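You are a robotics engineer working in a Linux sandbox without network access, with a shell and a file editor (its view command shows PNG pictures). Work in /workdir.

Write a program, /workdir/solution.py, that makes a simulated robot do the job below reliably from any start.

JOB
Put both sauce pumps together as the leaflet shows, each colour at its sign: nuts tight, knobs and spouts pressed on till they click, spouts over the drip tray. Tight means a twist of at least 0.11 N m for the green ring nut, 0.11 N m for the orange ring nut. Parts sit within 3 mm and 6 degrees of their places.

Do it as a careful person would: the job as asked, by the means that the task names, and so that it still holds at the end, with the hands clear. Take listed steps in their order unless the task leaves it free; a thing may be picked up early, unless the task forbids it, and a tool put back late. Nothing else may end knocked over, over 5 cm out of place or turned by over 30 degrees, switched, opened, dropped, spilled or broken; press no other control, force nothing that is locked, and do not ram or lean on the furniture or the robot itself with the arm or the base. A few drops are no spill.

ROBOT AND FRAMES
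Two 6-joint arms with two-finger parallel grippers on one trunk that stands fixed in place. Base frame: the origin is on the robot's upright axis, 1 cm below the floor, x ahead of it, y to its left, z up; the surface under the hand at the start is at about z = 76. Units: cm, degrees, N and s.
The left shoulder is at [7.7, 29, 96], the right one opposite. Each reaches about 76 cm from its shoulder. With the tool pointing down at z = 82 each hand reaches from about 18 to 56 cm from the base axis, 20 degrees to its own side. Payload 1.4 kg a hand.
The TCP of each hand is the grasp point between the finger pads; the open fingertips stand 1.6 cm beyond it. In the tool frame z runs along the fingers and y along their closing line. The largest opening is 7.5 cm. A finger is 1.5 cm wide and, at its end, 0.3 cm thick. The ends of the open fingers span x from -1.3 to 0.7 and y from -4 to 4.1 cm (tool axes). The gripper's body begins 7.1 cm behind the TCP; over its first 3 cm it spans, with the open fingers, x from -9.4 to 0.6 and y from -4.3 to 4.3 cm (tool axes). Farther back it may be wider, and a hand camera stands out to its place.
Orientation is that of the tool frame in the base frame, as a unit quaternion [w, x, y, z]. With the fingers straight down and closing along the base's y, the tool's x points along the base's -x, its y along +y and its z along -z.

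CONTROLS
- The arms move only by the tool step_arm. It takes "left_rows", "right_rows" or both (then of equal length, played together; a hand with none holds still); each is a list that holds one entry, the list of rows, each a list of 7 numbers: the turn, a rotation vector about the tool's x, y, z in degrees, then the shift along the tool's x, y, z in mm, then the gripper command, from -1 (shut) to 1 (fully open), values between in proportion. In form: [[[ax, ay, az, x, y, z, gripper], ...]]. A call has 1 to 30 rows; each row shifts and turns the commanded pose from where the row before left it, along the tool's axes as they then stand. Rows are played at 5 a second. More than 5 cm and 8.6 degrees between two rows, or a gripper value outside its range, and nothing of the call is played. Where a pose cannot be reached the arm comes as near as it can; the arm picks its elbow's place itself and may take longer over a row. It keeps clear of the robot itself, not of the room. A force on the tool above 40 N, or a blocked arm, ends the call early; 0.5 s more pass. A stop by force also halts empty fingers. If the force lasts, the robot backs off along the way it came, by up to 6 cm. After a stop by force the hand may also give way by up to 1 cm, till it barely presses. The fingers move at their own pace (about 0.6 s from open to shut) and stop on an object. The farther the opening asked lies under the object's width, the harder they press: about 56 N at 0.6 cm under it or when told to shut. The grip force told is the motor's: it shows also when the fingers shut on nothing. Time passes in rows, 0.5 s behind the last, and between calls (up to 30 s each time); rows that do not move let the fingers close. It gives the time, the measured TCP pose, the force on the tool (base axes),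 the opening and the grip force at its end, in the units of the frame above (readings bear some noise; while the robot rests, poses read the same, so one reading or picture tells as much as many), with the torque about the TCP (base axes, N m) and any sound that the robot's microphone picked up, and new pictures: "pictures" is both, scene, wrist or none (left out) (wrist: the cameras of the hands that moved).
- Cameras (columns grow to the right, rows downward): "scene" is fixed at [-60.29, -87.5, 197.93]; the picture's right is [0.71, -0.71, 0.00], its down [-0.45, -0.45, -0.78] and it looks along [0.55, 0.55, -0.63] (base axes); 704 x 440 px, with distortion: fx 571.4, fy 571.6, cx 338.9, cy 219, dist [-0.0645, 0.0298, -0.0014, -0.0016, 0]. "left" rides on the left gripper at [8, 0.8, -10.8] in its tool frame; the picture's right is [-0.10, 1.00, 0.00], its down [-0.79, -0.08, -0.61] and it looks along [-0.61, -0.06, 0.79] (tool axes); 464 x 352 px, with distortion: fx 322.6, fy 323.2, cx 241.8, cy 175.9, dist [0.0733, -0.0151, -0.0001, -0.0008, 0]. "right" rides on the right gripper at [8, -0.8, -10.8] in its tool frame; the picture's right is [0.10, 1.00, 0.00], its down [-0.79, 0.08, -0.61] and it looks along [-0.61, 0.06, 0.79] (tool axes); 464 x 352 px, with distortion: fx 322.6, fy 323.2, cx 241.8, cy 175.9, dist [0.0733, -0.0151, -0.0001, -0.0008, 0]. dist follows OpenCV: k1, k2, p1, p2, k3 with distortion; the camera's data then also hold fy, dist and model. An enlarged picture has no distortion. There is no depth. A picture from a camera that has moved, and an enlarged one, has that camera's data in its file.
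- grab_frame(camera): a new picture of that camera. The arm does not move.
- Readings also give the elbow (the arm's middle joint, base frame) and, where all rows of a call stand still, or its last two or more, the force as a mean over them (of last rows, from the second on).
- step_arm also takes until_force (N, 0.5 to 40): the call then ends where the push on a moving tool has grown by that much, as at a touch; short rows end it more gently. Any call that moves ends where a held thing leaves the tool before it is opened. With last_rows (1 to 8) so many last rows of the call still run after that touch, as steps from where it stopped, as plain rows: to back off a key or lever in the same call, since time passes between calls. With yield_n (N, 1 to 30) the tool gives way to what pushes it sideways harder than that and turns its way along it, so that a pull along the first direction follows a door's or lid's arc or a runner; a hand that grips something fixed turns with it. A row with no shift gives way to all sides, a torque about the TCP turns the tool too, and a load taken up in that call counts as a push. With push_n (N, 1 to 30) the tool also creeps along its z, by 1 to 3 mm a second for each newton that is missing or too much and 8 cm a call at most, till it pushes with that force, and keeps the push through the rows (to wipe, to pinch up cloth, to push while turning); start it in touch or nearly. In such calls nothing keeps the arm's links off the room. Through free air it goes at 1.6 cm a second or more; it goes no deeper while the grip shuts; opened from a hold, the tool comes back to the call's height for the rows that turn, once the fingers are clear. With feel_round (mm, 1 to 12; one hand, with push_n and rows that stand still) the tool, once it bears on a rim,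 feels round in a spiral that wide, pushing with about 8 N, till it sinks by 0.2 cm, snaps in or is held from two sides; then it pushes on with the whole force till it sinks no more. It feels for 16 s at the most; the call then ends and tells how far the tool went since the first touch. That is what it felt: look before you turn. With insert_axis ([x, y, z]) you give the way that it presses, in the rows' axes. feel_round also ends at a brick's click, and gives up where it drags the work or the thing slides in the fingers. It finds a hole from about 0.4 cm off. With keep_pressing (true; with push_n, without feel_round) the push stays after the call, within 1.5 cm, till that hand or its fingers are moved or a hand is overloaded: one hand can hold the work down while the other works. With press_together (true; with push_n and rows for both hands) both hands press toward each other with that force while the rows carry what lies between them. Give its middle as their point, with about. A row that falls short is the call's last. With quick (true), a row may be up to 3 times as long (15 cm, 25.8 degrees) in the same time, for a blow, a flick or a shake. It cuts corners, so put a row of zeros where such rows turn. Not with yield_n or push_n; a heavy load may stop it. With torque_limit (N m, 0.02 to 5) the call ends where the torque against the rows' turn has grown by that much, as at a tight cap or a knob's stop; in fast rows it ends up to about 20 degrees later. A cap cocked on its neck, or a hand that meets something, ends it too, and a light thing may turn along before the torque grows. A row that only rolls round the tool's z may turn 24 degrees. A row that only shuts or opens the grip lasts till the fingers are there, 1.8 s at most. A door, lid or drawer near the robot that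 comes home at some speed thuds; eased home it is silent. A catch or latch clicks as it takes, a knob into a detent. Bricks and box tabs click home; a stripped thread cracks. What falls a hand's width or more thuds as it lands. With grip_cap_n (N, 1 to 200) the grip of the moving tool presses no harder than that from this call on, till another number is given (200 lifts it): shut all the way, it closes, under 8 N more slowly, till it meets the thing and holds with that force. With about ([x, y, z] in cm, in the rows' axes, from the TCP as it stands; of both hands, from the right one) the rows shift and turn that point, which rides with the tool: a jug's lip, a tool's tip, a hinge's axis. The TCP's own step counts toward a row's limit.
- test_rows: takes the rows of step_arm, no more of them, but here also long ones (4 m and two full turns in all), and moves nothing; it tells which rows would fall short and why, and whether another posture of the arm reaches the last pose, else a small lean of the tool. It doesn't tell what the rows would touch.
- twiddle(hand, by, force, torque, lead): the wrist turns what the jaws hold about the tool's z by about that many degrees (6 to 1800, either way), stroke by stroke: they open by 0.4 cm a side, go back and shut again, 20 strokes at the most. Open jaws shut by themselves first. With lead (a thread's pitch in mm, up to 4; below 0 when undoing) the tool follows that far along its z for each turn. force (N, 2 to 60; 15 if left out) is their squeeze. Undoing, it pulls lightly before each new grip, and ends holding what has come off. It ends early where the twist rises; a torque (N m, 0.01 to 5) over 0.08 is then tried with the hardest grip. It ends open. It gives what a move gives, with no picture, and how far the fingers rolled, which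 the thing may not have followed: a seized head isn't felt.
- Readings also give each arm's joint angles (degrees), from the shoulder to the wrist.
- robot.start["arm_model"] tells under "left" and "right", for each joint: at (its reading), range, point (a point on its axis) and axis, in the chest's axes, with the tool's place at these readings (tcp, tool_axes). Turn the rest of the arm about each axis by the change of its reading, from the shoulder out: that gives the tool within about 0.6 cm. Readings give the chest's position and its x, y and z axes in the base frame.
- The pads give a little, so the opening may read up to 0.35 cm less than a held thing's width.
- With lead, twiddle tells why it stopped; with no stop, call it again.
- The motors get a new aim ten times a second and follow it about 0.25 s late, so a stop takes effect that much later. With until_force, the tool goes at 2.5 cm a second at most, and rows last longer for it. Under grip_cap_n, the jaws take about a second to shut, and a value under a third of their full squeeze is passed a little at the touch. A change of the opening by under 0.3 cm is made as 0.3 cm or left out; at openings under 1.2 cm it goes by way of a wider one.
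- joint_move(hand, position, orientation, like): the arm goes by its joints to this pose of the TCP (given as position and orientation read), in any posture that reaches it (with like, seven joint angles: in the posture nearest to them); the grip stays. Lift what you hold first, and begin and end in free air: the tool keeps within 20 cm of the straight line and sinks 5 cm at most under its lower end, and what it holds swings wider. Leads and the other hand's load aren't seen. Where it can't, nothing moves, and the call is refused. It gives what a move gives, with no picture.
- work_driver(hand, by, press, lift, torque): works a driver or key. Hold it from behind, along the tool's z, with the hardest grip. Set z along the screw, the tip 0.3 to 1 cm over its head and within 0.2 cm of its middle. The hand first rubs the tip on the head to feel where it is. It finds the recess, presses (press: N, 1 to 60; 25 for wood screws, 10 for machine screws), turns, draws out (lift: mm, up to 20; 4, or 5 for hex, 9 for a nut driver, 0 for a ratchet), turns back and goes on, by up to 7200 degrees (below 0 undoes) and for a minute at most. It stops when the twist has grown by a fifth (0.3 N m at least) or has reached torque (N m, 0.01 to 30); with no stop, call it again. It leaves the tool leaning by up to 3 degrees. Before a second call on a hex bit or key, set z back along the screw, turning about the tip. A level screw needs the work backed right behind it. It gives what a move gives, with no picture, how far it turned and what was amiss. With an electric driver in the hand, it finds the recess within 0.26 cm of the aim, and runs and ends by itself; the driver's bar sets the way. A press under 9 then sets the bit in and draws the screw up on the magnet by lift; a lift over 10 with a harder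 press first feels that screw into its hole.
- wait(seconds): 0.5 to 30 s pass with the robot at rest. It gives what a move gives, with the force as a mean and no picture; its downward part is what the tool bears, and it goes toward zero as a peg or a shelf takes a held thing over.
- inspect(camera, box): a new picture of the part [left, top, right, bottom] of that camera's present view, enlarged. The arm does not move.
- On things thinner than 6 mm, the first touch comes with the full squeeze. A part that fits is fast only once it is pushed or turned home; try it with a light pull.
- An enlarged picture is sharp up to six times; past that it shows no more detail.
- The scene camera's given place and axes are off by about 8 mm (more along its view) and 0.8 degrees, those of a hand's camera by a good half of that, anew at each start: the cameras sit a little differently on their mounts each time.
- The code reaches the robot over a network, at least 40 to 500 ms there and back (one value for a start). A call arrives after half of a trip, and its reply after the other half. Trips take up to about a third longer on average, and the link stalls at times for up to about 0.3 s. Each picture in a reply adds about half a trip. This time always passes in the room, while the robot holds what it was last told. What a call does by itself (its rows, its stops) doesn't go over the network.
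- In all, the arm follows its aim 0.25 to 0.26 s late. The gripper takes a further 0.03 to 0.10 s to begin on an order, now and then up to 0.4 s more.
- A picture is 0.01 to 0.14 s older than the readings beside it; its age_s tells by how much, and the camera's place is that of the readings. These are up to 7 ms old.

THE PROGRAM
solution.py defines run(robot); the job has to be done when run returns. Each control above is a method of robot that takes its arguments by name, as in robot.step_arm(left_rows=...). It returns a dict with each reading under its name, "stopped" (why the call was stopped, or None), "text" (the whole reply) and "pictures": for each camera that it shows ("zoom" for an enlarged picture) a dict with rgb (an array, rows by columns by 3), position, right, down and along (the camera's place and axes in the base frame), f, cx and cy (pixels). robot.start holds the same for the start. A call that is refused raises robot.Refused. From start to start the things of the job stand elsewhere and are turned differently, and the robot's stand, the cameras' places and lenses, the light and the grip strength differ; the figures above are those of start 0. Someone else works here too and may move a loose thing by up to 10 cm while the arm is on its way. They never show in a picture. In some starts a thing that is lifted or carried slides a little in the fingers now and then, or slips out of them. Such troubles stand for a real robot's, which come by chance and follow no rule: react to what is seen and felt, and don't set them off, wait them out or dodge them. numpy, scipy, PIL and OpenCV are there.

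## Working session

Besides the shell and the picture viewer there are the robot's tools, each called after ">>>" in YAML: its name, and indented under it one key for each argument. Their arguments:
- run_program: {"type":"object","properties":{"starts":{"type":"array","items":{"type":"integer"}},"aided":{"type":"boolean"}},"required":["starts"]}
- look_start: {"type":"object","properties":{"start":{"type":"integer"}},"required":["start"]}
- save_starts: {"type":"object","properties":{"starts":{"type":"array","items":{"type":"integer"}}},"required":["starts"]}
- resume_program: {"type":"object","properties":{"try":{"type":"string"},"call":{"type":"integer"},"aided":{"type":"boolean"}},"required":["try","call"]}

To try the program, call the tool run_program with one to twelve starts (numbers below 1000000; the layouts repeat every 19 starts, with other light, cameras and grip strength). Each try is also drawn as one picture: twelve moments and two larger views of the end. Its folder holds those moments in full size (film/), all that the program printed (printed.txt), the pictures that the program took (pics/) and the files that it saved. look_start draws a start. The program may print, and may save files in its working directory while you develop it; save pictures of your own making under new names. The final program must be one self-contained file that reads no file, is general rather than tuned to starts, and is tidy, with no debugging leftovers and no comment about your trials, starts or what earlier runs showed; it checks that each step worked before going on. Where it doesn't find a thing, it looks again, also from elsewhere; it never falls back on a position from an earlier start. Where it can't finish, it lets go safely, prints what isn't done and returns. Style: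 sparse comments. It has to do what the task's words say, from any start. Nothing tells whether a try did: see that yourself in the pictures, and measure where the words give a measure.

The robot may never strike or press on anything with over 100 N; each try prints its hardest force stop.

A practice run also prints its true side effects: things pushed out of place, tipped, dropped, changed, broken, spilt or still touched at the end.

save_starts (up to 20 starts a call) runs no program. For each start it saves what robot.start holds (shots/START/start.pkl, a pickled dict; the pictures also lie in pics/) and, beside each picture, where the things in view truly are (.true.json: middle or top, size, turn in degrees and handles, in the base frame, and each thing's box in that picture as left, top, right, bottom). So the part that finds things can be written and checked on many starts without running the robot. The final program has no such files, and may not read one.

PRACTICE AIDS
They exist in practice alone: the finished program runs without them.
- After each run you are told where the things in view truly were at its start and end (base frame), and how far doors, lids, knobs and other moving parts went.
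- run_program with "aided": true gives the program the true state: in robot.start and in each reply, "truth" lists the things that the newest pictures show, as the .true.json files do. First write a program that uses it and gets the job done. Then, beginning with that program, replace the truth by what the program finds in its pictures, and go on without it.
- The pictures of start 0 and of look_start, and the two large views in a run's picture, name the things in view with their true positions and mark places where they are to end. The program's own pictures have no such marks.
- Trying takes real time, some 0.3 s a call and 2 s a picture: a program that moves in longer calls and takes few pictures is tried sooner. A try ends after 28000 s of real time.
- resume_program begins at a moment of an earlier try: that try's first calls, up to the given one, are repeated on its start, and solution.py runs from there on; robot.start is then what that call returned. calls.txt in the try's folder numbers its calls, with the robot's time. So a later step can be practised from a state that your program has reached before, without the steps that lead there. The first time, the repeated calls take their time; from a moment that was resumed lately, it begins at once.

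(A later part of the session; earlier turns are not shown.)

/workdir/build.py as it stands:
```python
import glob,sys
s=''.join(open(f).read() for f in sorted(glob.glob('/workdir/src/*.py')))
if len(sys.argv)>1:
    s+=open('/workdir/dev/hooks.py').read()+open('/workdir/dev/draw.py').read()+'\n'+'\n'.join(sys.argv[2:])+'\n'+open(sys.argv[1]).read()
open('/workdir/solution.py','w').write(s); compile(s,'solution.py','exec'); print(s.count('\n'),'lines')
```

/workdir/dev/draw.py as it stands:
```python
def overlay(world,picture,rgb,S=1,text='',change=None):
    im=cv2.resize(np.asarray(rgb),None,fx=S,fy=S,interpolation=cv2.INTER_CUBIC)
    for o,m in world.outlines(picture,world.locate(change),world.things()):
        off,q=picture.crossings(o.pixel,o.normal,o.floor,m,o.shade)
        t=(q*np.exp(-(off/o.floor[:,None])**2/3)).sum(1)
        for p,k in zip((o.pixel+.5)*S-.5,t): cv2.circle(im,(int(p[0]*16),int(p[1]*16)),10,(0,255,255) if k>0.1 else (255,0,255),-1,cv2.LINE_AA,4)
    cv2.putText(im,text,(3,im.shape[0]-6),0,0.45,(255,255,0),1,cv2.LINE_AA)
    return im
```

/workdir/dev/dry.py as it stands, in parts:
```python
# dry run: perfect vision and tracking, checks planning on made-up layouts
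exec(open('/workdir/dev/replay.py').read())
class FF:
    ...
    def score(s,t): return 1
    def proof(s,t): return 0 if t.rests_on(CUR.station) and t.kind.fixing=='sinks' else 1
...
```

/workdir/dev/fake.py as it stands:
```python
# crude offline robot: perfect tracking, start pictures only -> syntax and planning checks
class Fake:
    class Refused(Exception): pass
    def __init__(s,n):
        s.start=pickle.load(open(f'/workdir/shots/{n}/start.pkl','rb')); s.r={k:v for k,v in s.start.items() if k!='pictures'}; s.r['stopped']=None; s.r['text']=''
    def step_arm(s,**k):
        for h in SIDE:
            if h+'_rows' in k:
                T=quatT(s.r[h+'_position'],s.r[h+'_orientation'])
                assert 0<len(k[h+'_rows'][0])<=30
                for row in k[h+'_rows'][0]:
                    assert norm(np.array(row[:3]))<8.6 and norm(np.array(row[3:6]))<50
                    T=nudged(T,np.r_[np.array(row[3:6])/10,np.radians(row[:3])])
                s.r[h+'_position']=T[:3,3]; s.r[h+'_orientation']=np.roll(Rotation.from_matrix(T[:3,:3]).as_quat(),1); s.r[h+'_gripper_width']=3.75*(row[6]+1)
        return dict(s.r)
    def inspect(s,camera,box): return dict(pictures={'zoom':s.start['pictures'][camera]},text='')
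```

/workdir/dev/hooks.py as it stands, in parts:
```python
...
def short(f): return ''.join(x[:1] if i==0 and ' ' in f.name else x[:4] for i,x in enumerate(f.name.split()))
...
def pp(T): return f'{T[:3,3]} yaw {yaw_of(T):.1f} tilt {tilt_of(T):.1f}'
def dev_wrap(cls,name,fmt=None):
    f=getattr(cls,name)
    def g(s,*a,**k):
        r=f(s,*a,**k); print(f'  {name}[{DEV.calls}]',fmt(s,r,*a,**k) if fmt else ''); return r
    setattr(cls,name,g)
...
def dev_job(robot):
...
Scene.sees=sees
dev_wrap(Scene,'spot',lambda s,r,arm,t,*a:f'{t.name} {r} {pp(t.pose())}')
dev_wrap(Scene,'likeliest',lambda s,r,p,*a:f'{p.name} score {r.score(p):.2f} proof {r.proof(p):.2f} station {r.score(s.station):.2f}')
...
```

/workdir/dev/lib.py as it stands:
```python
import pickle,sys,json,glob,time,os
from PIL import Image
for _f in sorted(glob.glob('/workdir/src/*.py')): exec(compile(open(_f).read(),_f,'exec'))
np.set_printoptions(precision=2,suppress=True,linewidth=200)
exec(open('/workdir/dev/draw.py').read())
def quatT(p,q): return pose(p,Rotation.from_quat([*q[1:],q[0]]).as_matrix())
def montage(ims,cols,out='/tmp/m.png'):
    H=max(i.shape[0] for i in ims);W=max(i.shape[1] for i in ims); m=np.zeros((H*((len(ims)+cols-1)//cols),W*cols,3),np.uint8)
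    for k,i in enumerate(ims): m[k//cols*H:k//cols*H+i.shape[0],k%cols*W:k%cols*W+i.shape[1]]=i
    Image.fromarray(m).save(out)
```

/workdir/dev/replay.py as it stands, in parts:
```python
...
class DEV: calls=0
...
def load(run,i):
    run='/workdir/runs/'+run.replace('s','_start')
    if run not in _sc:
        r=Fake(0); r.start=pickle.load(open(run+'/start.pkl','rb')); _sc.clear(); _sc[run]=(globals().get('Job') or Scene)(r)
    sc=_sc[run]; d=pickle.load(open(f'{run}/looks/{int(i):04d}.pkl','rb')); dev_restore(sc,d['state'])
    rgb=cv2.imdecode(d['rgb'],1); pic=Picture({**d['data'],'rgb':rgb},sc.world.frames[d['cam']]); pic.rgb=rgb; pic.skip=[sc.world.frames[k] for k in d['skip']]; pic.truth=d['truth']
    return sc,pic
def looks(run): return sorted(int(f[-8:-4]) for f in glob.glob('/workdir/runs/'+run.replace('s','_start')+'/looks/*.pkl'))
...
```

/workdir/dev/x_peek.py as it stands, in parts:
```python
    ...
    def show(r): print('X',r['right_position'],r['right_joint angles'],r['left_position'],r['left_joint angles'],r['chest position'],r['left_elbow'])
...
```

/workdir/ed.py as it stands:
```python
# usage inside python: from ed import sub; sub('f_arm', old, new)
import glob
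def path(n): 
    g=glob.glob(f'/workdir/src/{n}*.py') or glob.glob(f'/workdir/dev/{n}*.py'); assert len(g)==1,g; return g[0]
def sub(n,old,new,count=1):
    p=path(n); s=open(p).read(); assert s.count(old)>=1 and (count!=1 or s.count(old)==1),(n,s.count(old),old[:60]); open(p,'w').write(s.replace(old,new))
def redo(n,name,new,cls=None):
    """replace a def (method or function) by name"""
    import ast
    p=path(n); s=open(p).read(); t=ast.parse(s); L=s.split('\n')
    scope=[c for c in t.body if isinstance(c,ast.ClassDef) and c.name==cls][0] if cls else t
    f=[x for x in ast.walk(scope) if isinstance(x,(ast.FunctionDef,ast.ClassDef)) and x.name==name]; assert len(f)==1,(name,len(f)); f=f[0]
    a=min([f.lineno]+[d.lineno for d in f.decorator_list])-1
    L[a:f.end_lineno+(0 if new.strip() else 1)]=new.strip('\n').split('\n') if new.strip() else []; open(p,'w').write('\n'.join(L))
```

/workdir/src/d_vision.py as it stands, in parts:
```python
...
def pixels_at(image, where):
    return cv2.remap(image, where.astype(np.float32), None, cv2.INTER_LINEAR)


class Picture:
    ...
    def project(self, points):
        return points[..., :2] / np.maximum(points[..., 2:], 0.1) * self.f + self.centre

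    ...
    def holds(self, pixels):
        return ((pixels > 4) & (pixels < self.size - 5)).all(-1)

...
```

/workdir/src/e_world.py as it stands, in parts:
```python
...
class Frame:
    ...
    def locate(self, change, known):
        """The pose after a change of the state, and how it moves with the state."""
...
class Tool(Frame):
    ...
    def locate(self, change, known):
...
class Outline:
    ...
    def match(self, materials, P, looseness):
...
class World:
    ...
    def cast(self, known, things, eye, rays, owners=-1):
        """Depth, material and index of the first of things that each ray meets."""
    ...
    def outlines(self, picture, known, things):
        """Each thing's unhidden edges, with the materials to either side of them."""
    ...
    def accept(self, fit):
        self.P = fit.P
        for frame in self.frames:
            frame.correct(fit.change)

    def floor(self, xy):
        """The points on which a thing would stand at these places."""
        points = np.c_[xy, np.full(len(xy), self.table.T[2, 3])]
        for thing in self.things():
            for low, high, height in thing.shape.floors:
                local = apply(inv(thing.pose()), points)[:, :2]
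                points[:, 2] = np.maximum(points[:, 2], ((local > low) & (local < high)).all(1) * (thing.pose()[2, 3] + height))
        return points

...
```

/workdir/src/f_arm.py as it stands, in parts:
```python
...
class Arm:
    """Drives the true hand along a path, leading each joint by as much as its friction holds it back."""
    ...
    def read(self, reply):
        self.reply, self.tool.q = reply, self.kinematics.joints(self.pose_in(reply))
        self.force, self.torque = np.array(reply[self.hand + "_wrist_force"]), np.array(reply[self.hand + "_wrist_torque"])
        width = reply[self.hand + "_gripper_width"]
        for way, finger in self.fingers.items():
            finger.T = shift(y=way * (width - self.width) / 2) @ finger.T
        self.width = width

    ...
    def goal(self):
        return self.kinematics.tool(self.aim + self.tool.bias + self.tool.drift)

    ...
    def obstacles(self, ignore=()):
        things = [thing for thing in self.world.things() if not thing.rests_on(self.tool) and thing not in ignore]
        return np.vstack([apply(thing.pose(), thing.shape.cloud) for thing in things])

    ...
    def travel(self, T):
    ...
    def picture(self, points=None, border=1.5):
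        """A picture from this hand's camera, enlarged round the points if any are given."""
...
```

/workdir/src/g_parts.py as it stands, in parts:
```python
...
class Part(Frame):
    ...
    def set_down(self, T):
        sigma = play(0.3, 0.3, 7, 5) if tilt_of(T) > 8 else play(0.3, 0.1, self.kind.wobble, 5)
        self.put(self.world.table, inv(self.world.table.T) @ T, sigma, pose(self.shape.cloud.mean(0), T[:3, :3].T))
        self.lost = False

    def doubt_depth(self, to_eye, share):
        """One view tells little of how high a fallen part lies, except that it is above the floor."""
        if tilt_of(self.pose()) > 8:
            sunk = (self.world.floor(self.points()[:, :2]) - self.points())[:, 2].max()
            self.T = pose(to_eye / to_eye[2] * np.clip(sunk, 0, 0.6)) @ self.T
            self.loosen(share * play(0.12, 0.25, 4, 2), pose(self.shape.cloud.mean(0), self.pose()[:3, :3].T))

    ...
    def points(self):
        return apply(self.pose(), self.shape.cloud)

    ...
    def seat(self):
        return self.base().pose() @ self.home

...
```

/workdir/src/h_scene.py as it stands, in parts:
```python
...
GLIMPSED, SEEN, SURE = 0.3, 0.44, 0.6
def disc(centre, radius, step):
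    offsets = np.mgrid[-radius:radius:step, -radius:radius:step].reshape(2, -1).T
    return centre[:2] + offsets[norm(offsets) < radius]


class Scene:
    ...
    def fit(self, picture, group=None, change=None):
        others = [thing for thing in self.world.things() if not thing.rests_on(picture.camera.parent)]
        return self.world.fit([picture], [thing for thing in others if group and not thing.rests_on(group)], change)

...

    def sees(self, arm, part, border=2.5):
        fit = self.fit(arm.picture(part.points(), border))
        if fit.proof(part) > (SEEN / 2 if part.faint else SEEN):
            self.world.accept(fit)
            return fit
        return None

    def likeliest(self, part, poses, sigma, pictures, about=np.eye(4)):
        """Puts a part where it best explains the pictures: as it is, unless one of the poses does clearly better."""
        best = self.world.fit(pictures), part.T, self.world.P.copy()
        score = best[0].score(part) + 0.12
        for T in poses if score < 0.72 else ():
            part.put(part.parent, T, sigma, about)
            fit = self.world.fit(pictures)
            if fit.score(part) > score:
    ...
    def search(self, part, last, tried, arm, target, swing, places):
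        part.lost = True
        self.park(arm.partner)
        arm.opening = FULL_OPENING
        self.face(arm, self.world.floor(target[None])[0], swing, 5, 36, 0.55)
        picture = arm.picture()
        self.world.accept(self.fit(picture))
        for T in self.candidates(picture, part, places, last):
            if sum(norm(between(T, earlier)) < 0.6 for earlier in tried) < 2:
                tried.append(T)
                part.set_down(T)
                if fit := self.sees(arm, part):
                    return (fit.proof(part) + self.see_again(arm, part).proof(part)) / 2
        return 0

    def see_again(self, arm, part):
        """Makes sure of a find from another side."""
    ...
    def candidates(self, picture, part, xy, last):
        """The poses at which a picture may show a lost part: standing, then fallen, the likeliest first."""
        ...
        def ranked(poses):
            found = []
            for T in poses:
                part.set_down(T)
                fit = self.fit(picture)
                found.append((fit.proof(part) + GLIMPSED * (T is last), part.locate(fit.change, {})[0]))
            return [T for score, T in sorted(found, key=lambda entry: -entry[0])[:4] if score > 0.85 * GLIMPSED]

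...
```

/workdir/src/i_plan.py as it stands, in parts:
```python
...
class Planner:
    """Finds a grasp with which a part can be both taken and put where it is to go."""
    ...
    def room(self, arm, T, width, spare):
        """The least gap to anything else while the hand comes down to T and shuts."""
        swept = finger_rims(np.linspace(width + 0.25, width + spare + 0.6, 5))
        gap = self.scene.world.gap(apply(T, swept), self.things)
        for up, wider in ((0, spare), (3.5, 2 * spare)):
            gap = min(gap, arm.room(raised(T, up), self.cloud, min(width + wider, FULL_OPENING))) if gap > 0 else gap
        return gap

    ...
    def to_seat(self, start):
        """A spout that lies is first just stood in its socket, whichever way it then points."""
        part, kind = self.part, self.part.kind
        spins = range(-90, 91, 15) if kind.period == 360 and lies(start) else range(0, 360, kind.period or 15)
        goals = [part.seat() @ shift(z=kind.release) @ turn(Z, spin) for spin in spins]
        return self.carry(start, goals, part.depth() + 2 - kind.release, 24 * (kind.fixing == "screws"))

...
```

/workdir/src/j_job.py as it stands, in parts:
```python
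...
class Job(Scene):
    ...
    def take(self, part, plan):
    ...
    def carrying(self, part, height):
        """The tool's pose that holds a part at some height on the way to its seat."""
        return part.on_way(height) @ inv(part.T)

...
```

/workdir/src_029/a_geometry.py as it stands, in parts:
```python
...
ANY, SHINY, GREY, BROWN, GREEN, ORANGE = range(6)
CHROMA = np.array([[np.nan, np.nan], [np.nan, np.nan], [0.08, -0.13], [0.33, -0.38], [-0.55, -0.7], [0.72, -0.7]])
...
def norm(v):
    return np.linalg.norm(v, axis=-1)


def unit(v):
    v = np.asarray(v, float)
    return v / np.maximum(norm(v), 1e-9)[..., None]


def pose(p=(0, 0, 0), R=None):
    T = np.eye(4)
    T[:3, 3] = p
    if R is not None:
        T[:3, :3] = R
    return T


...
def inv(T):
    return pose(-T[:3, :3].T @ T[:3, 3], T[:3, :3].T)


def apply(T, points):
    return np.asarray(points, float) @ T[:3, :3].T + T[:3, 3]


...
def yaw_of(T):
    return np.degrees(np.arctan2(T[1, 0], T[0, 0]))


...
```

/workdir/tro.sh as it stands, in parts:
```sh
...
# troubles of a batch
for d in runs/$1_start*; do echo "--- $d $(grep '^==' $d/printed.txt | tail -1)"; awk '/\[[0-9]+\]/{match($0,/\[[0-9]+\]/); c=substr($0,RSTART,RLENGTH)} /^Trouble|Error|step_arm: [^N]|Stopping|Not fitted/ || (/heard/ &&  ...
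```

View /tmp/m.png

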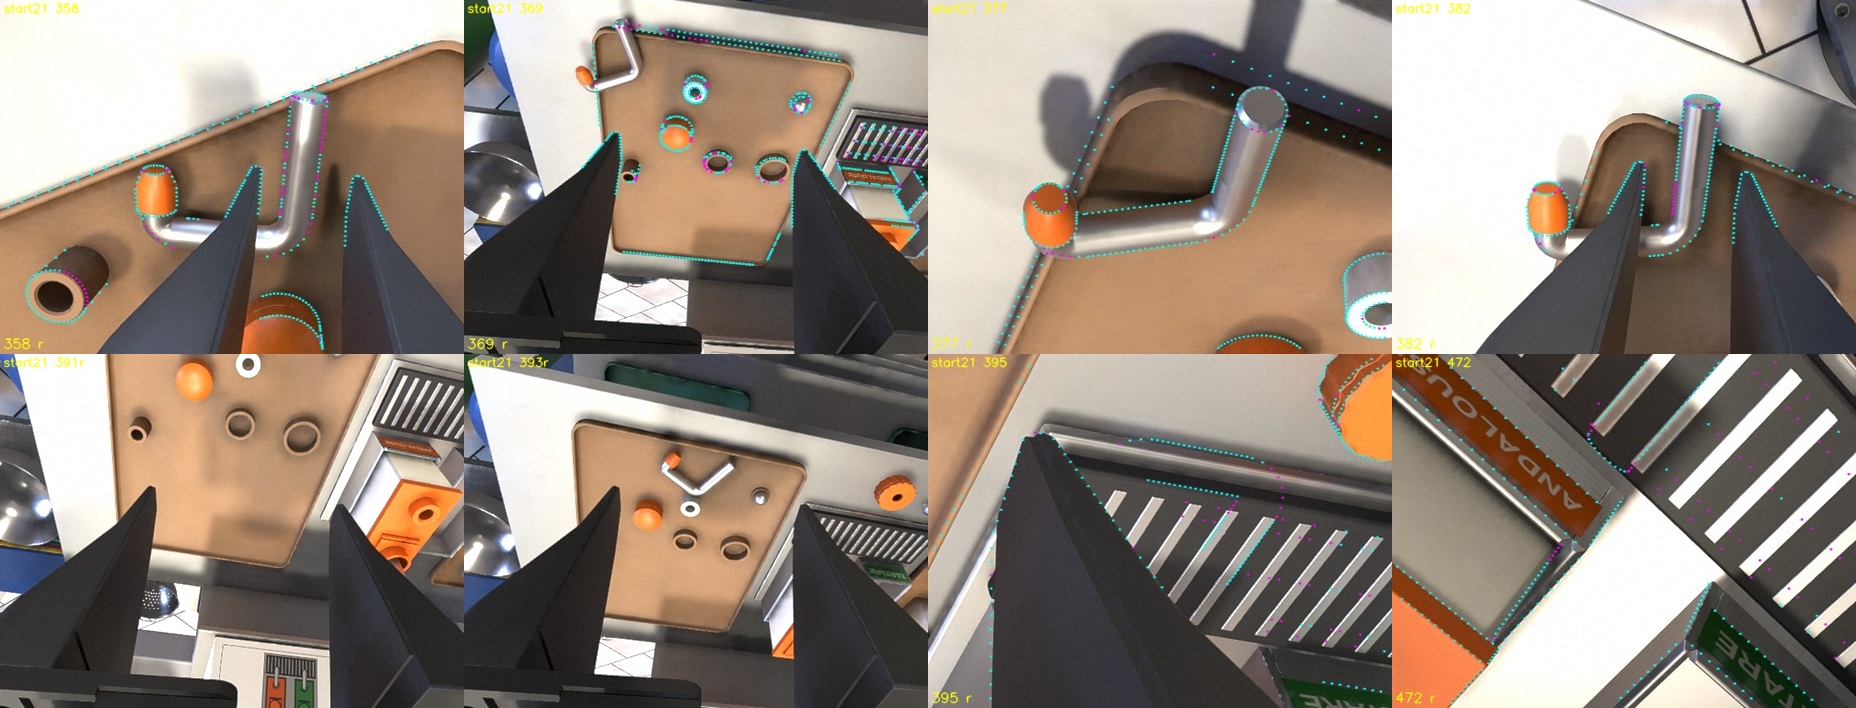

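View /workdir/runs/035_start21/film.png

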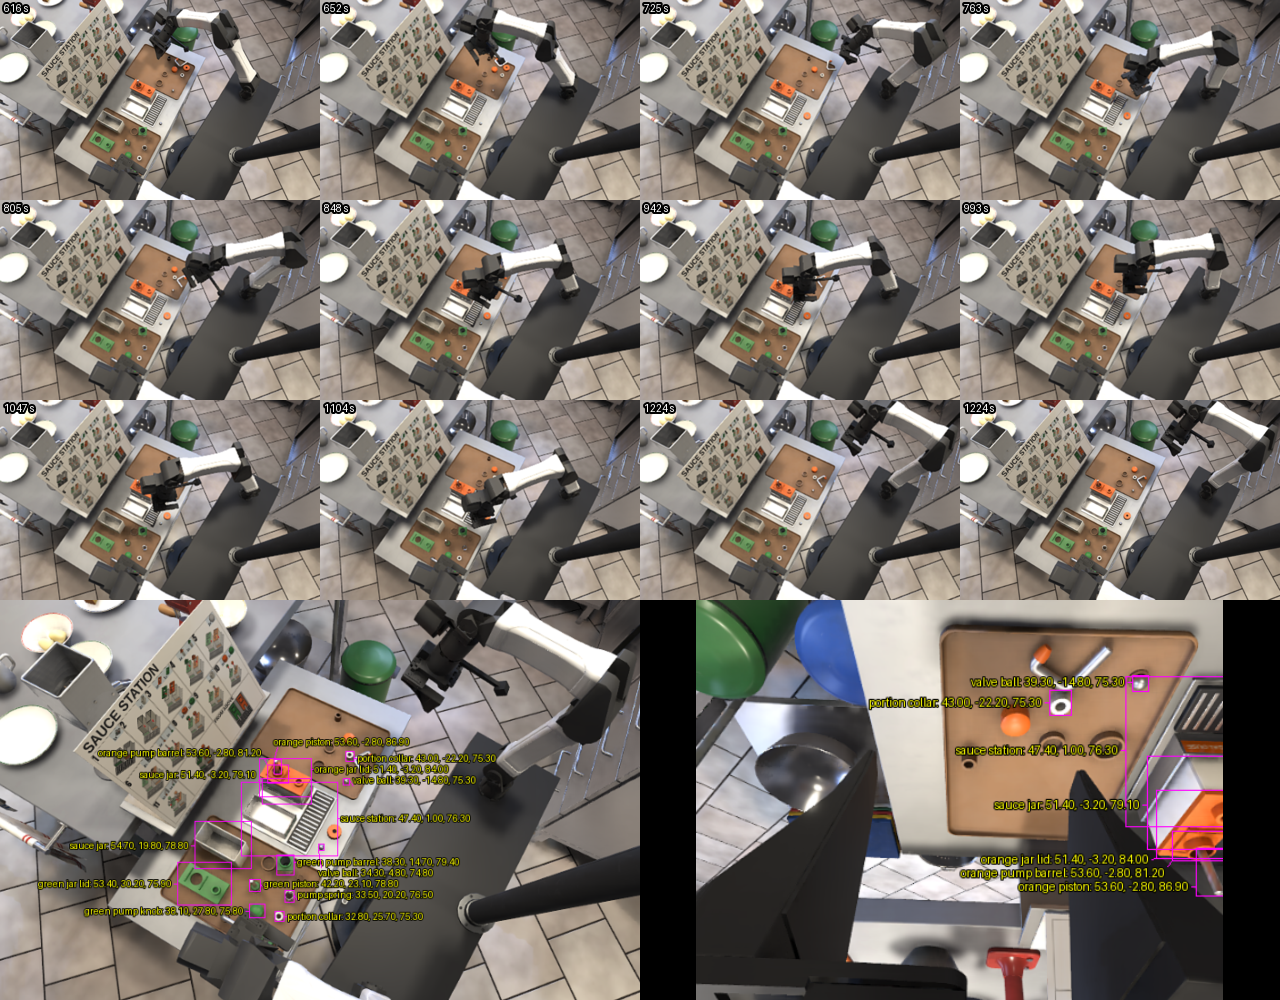

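```bash
cd /workdir && cat > e.py <<'E'
from ed import *
sub('e','''    def floor(self, xy):''','''    def plausible(self, picture, thing, change):
        """From 0 to 1: whether most of a thing would be in view, and its coloured faces show their colour."""
        known, things = self.locate(change), self.things()
        C = known[picture.camera][0]
        rays = unit(apply(known[thing][0], thing.shape.cloud) - C[:3, 3])
        own = self.cast(known, [thing], C[:3, 3], rays)[0]
        depth, material, _ = self.cast(known, things, C[:3, 3], rays)
        pixels = picture.project(rays @ C[:3, :3])
        shown = np.isfinite(own) & (depth >= own) & picture.holds(pixels)
        coloured = np.isin(material, (GREEN, ORANGE)) & shown
        right = norm(pixels_at(picture.chroma, pixels[None])[0] - CHROMA[material])[coloured] < 0.4
        return min(1, 1.5 * shown.sum() / np.isfinite(own).sum(), 2 * (right.sum() + 1) / (len(right) + 1))

    def floor(self, xy):''')
E
python3 e.py; grep -n "CHROMA =" -B2 -A2 src/a_geometry.py; cat > /tmp/t9.py <<'E'
exec(open('/workdir/dev/replay.py').read())
import re
for run in sys.argv[1:]:
    out=[]
    for l in open('/workdir/runs/'+run.replace('s','_start')+'/printed.txt'):
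        m=re.match(r' *sees\[(\d+)\] (\w+ \w+) True',l)
        if m and int(m[1]) in looks(run):
            sc,pic=load(run,m[1]); p=[p for p in sc.parts if p.name==m[2]][0]
            if pic.f<332*2.0 and (p.kind.name not in('jar','lid','barrel') or norm(pic.camera.pose()[:3,3]-p.pose()[:3,3])<26): continue
            f=sc.fit(pic); out.append(f'{m[1]}{short(p)} {f.proof(p):.2f}/{sc.world.plausible(pic,p,f.change):.2f}')
    print(run,*out,sep='  ')
E
python3 /tmp/t9.py 035s21 033s21 032s20 029s21 029s20 028s22 027s22 027s24 027s26
cat > dev/x_carry.py <<'E'
def run(robot):
    try:
        sc=dev_job(robot); part=sc.parts[19]; arm=sc.arms[1]
        part.width,part.spare=1.16,1.6
        plan=Planner(sc,part).to_seat(part.pose()); sc.take(part,plan); part.spin=yaw_of(inv(part.seat())@plan.goal)
        _f=Arm.follow
        def follow(s,path,free=True):
            for i in range(0,len(path),3):
                _f(s,path[i:i+3],free); f=sc.fit(arm.picture()); print(DEV.calls,pp(part.pose()),'w',arm.width,'score %.2f'%f.score(part),'room',round(arm.room(arm.goal(),arm.obstacles()),1),arm.force)
        Arm.follow=follow
        arm.travel(sc.carrying(part,4))
    except Exception: traceback.print_exc(file=sys.stdout)
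    print('real',time.time()-DEV.t0); print(' '*3000)
E
ls runs/035_start21/looks | grep 035.*pkl
```

```text
15-SIDE = {"left": 1, "right": -1}
16-ANY, SHINY, GREY, BROWN, GREEN, ORANGE = range(6)
17:CHROMA = np.array([[np.nan, np.nan], [np.nan, np.nan], [0.08, -0.13], [0.33, -0.38], [-0.55, -0.7], [0.72, -0.7]])
18-
19-
035s21  335ospou 0.68/1.00  338ospou 0.77/1.00  374ospou 0.72/1.00  377ospou 0.78/1.00  395ospou 0.65/0.89  401ospou 0.51/0.08  408ospou 0.47/1.00  417ospou 0.45/0.07  423ospou 0.45/1.00  442ospou 0.52/0.06  445ospou 0.45/0.06  448ospou 0.58/0.22  460ospou 0.47/0.06  469ospou 0.46/0.06  472ospou 0.79/0.45  481ospou 0.52/0.06  494ospou 0.52/0.06  503ospou 0.53/0.06  506ospou 0.54/0.13  515ospou 0.48/0.06  528ospou 0.67/0.52  557ospou 0.61/0.50  566ospou 0.54/0.06  582ospou 0.45/0.06  585ospou 0.45/0.06  594ospou 0.47/0.06  603ospou 0.51/0.06  607ospou 0.50/0.85  623ospou 0.74/0.22  634ospou 0.58/0.29  643ospou 0.53/0.06  650ospou 0.59/0.72  663ospou 0.61/0.92  666ospou 0.46/0.26  672ospou 0.50/0.05  684ospou 0.69/0.43  697ospou 0.46/0.06  703ospou 0.46/0.08
033s21  186ospri 0.52/1.00  189ospri 0.47/1.00  241opist 0.57/1.00  244opist 0.73/1.00  321ospou 0.52/0.86  338ospou 0.53/1.00  341ospou 0.47/1.00
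032s20  265gspou 0.64/1.00  271gspou 0.48/1.00  278gspou 0.66/1.00  281gspou 0.65/0.72  326gspou 0.76/0.74  329gspou 0.72/1.00
029s21  39gbarr 0.76/1.00  42gbarr 0.72/1.00  46obarr 0.78/1.00  49obarr 0.75/1.00  53gball 0.73/1.00  56gball 0.69/1.00  60oball 0.67/1.00  63oball 0.65/1.00  913ospri 0.44/1.00  1031ospri 0.44/1.00
029s20  39gball 0.74/1.00  42gball 0.62/1.00  46oball 0.67/1.00  49oball 0.60/1.00  161gspri 0.78/1.00  164gspri 0.76/1.00  206gpist 0.78/0.96  209gpist 0.78/1.00  265gspou 0.53/0.54  268gspou 0.59/1.00
028s22  208gbarr 0.67/1.00  211gbarr 0.77/1.00
027s22  41gbarr 0.84/1.00  50gball 0.71/1.00  68oball 0.76/1.00
027s24  39gbarr 0.82/1.00  49gball 0.72/1.00  55oball 0.73/1.00  280gball 0.28/1.00  321gball 0.69/1.00  350gball 0.77/1.00  421gpist 0.58/0.01
027s26  39obarr 0.82/1.00  42ojar 0.80/1.00  47gspou 0.39/1.00  50gball 0.75/1.00  56oball 0.49/1.00  65gjar 0.78/1.00  266obarr 0.81/1.00  328oball 0.66/1.00  426gspou 0.76/0.61
0356.pkl
0358.pkl
```

```bash
cd /workdir && cat > e.py <<'E'
from ed import *
redo('e','plausible','''
    def belief(self, fit, thing):
        """The proof of a find, the less if much of it would be hidden or its colour does not show."""
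        if not fit.proof(thing):
            return 0.0
        known, picture, solids = self.locate(fit.change), fit.outlines[0].picture, thing.shape.solids
        C = known[picture.camera][0]
        rays = unit(apply(known[thing][0], np.vstack([0.7 * solid.points + 0.3 * solid.centre for solid in solids])) - C[:3, 3])
        depth, material, _ = self.cast(known, [thing], C[:3, 3], rays)
        pixels = picture.project(rays @ C[:3, :3])
        shown = (self.cast(known, self.things(), C[:3, 3], rays)[0] >= depth) & picture.holds(pixels)
        coloured = np.isin(material, (GREEN, ORANGE))
        right = norm(pixels_at(picture.chroma, pixels[None])[0] - CHROMA[material])[coloured & shown] < 0.4
        return fit.proof(thing) * min(1, 1.5 * shown.mean(), (2 * right.sum() + 0.6) / (len(right) + 1) if coloured.any() else 1)
''')
sub('h','''    def sees(self, arm, part, border=2.5):
        fit = self.fit(arm.picture(part.points(), border))
        if fit.proof(part) > (SEEN / 2 if part.faint else SEEN):
            self.world.accept(fit)
            return fit
        return None
''','''    def sees(self, arm, part, border=2.5):
        fit = self.fit(arm.picture(part.points(), border))
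        if fit.proof(part) > (SEEN / 2 if part.faint else SEEN):
            self.world.accept(fit)
            return fit
        return None

    def finds(self, arm, part):
        fit = self.fit(arm.picture(part.points(), 2.5))
        belief = self.world.belief(fit, part)
        if belief > SEEN:
            self.world.accept(fit)
        return belief * (belief > SEEN)
''')
sub('h','''                if fit := self.sees(arm, part):
                    return (fit.proof(part) + self.see_again(arm, part).proof(part)) / 2
''','''                if belief := self.finds(arm, part):
                    return (belief + self.see_again(arm, part)) / 2
''')
sub('h','''                if fit := self.sees(arm, part):
                    part.doubt_depth(unit(arm.camera.pose()[:3, 3] - middle), 0.5)
                    return fit
''','''                if belief := self.finds(arm, part):
                    part.doubt_depth(unit(arm.camera.pose()[:3, 3] - middle), 0.5)
                    return belief
''')
sub('h','found.append((fit.proof(part) + GLIMPSED','found.append((self.world.belief(fit, part) + GLIMPSED')
sub('hooks',"dev_wrap(Scene,'spot'","dev_wrap(Scene,'finds',lambda s,r,arm,p:f'{p.name} {bool(r)} {r:.2f} {DEV.fit.proof(p):.2f} {pp(p.pose())}')\ndev_wrap(Scene,'spot'")
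E
python3 e.py; sed -i 's/sc.world.plausible(pic,p,f.change)/sc.world.belief(f,p)/' /tmp/t9.py; python3 /tmp/t9.py 035s21 032s20 029s20 027s26; cat > /tmp/t10.py <<'E'
exec(open('/workdir/dev/replay.py').read())
for i in (393,403):
    sc,pic=load('035s21',i); part=sc.parts[19]; last=part.pose(); part.lost=True; sc.world.accept(sc.fit(pic))
    for T in list(sc.candidates(pic,part,disc(last[:3,3],20,0.25),last)):
        part.set_down(T); f=sc.fit(pic); print(i,pp(T),round(f.proof(part),2),round(sc.world.belief(f,part),2))
E
python3 /tmp/t10.py; python3 build.py dev/x_carry.py 'FROM="035s21",356'
```

```text
035s21  335ospou 0.68/0.68  338ospou 0.77/0.77  374ospou 0.72/0.72  377ospou 0.78/0.78  395ospou 0.65/0.39  401ospou 0.51/0.01  408ospou 0.47/0.28  417ospou 0.45/0.00  423ospou 0.45/0.45  442ospou 0.52/0.01  445ospou 0.45/0.00  448ospou 0.58/0.02  460ospou 0.47/0.00  469ospou 0.46/0.00  472ospou 0.79/0.11  481ospou 0.52/0.01  494ospou 0.52/0.01  503ospou 0.53/0.01  506ospou 0.54/0.02  515ospou 0.48/0.00  528ospou 0.67/0.18  557ospou 0.61/0.09  566ospou 0.54/0.01  582ospou 0.45/0.00  585ospou 0.45/0.00  594ospou 0.47/0.00  603ospou 0.51/0.00  607ospou 0.50/0.30  623ospou 0.74/0.10  634ospou 0.58/0.02  643ospou 0.53/0.01  650ospou 0.59/0.21  663ospou 0.61/0.48  666ospou 0.46/0.08  672ospou 0.50/0.00  684ospou 0.69/0.14  697ospou 0.46/0.00  703ospou 0.46/0.01
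032s20  265gspou 0.64/0.64  271gspou 0.48/0.48  278gspou 0.66/0.66  281gspou 0.65/0.65  326gspou 0.76/0.76  329gspou 0.72/0.72
029s20  39gball 0.74/0.74  42gball 0.62/0.62  46oball 0.67/0.67  49oball 0.60/0.60  161gspri 0.78/0.78  164gspri 0.76/0.76  206gpist 0.78/0.65  209gpist 0.78/0.78  265gspou 0.53/0.53  268gspou 0.59/0.59
027s26  39obarr 0.82/0.82  42ojar 0.80/0.80  47gspou 0.39/0.39  50gball 0.75/0.75  56oball 0.49/0.49  65gjar 0.78/0.78  266obarr 0.81/0.81  328oball 0.66/0.66  426gspou 0.76/0.76
393 [ 37.51 -26.24  83.31] yaw 104.5 tilt 74.6 0.01 0.0
393 [43.08 -3.89 76.25] yaw 90.0 tilt 93.7 0.59 0.35
393 [ 34.79 -20.66  75.22] yaw 63.5 tilt 86.1 0.47 0.47
393 [37.74 -9.93 76.27] yaw -174.2 tilt 89.1 0.56 0.34
403 [42.71 -3.54 76.46] yaw 95.4 tilt 90.9 0.55 0.01
403 [42.94 -5.74 76.18] yaw 95.5 tilt 90.0 0.73 0.44
2172 lines
```

>>> resume_program:
  try: "035_start21"
  call: 356
  aided: true

```text
start 21: the program ran to its end; ended at 724 s after 28 calls; force stops 0; side effects: pumps spout andalouse is still touched; picture: runs/036_start21/film.png
truly, at the start (base frame, cm): sauce station middle [47.4, 1.0, 76.3], turned -83.0 degrees; sauce jar middle [54.7, 19.8, 78.8], turned -83.0 degrees; green jar lid middle [53.4, 30.2, 75.9], turned -83.0 degrees; green pump barrel middle [38.3, 14.7, 79.4], turned -146.0 degrees; valve ball middle [34.3, 4.8, 74.8], turned 138.0 degrees; pump spring middle [33.5, 20.2, 76.5], turned -83.0 degrees; green piston middle [42.2, 23.1, 78.8], turned -83.0 degrees; portion collar middle [32.8, 25.7, 75.3], turned -83.0 degrees; sauce jar middle [60.6, -14.9, 78.8], turned -83.0 degrees; orange jar lid middle [61.8, -25.3, 75.9], turned -83.0 degrees; orange pump barrel middle [44.7, -12.5,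 79.4], turned -95.0 degrees; valve ball middle [39.4, -14.9, 75.3], turned -83.0 degrees; pump spring middle [40.1, -20.4, 76.5], turned -83.0 degrees; orange piston middle [49.2, -21.1, 78.8], turned -83.0 degrees; portion collar middle [40.8, -25.8, 75.3], turned -83.0 degrees; green ring nut middle [32.1, 31.6, 75.4], turned -83.0 degrees
truly, at the end (base frame, cm): sauce station middle [47.4, 1.0, 76.3], turned -83.0 degrees; sauce jar middle [54.7, 19.8, 78.8], turned -83.0 degrees; green jar lid middle [53.4, 30.2, 75.9], turned -83.0 degrees; green pump barrel middle [38.3, 14.7, 79.4], turned -146.0 degrees; valve ball middle [34.3, 4.8, 74.8], turned 138.0 degrees; pump spring middle [33.5, 20.2, 76.5], turned -83.0 degrees; green piston middle [42.2, 23.1, 78.8], turned -83.0 degrees; portion collar middle [32.8, 25.7, 75.3], turned -83.0 degrees; sauce jar middle [51.4, -3.2, 79.1], turned -83.0 degrees; orange jar lid middle [51.4, -3.2, 84.0], turned -83.0 degrees; orange pump barrel middle [53.6, -2.8, 81.2], turned -83.0 degrees; orange piston middle [53.6, -2.8, 86.9], turned -127.0 degrees; portion collar middle [40.2, -25.9, 75.3], turned -84.0 degrees; green ring nut middle [32.1, 31.6, 75.4], turned -83.0 degrees; green pump knob middle [38.1, 27.8, 75.8], turned -83.0 degrees; green spout middle [40.8, 33.4, 77.7], turned -83.0 degrees
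```

```bash
cd /workdir && grep -v " look " runs/036_start21/printed.txt | cut -c1-170 | head -40; ls runs/036_start21/looks/*.pkl | sed 's/.*\/0*//;s/.pkl//' | paste -sd,
```

```text
  to_seat[356] orange spout right cost 43 lean 80 pad [0.   0.25 2.94] goal [47.54 -5.17 84.43] yaw 94.9 tilt 0.2
  travel[357] right to [ 42.67 -33.83  80.89] err [0.1  0.02 0.32] q [  9.  43.  -0.  54. -15. -61.]
  sees[358] orange spout True 0.62 [ 41.5  -36.88  76.08] yaw 158.0 tilt 98.9
  settle[360] err [0.16 0.05 0.11] F [-0.4  0.   0.3]
  sees[361] orange spout True 0.63 [ 41.43 -36.88  76.06] yaw 157.9 tilt 98.8
  move[362] right err [-0.08  0.13  0.05] F [ 0.1 -0.6  1.6] M [-0.04  0.05  0.04]
  grip[363] right (0, 55) width 1.09 F [-0.8  0.  -0.4] grip 58.1
  move[364] right err [-0.06  0.14 -0.46] F [ 0.3  0.2 -0.7] M [-0.05 -0.05  0.03]
366 [ 41.3  -36.81  83.55] yaw 158.1 tilt 98.7 w 1.09 score 0.56 room 3.0 [ 0.3  0.8 -2.1]
368 [ 41.47 -36.86  87.14] yaw 158.2 tilt 98.8 w 1.09 score 0.61 room 3.0 [ 0.6 -0.6  0.6]
370 [ 41.83 -32.65  87.16] yaw 152.9 tilt 89.1 w 1.09 score 0.63 room 3.0 [ 2.   0.3 -0.3]
372 [ 42.6  -27.98  87.04] yaw 144.6 tilt 77.1 w 1.09 score 0.59 room 3.0 [ 2.3  0.6 -0.6]
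374 [ 43.69 -23.65  87.17] yaw 133.1 tilt 66.0 w 1.09 score 0.57 room 3.0 [ 1.2  0.1 -1.1]
376 [ 44.56 -19.11  87.31] yaw 118.7 tilt 51.3 w 1.09 score 0.59 room 3.0 [ 1.6  1.5 -0.5]
378 [ 45.55 -14.35  87.38] yaw 106.9 tilt 33.7 w 1.09 score 0.58 room 3.0 [-0.9 -0.3  0.3]
380 [46.37 -9.89 87.5 ] yaw 99.8 tilt 16.8 w 1.09 score 0.57 room 2.8 [-0.1 -0.5  1. ]
382 [47.8  -5.15 88.19] yaw 95.0 tilt 0.4 w 1.09 score 0.60 room 2.8 [-0.6 -1.2  0.8]
384 [47.69 -5.06 88.21] yaw 94.7 tilt 0.4 w 1.09 score 0.62 room 2.8 [ 0.6 -1.  -0.2]
  travel[384] right to [46.41 -5.27 91.27] err [0.16 0.11 0.14] q [ 45.  23.  45. -58. -37.   6.]
real 103.61283493041992
                                                                                                                                                                          
358,361,366,368,370,372,374,376,378,380,382,384
```

```bash
cd /workdir && ls && wc -l src/*.py && cat build.py && cat dev/x_first.py
```

```text
build.py
dev
e.py
ed.py
lg.sh
mont.py
pics
runs
see.py
shots
solution.py
src
src_026
src_027
src_029
start0
tro.sh
  249 src/a_geometry.py
  196 src/b_shapes.py
   61 src/c_kin.py
   95 src/d_vision.py
  331 src/e_world.py
  238 src/f_arm.py
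  162 src/g_parts.py
  234 src/h_scene.py
  106 src/i_plan.py
  378 src/j_job.py
 2050 total
import glob,sys
s=''.join(open(f).read() for f in sorted(glob.glob('/workdir/src/*.py')))
if len(sys.argv)>1:
    s+=open('/workdir/dev/hooks.py').read()+open('/workdir/dev/draw.py').read()+'\n'+'\n'.join(sys.argv[2:])+'\n'+open(sys.argv[1]).read()
open('/workdir/solution.py','w').write(s); compile(s,'solution.py','exec'); print(s.count('\n'),'lines')
def run(robot):
    try:
        sc=dev_job(robot)
        if 'FROM' not in globals(): sc.survey()
        exec(globals().get('PRE',''))
        for part in sc.parts[A:B]:
            checkpoint(sc,part.name); sc.install(part)
            if not (part.done or part.fast): break
        checkpoint(sc,'end')
    except Exception: traceback.print_exc(file=sys.stdout)
    try: sc.withdraw()
    except Exception: traceback.print_exc(file=sys.stdout)
    print('real',time.time()-DEV.t0); print(' '*3000)
```

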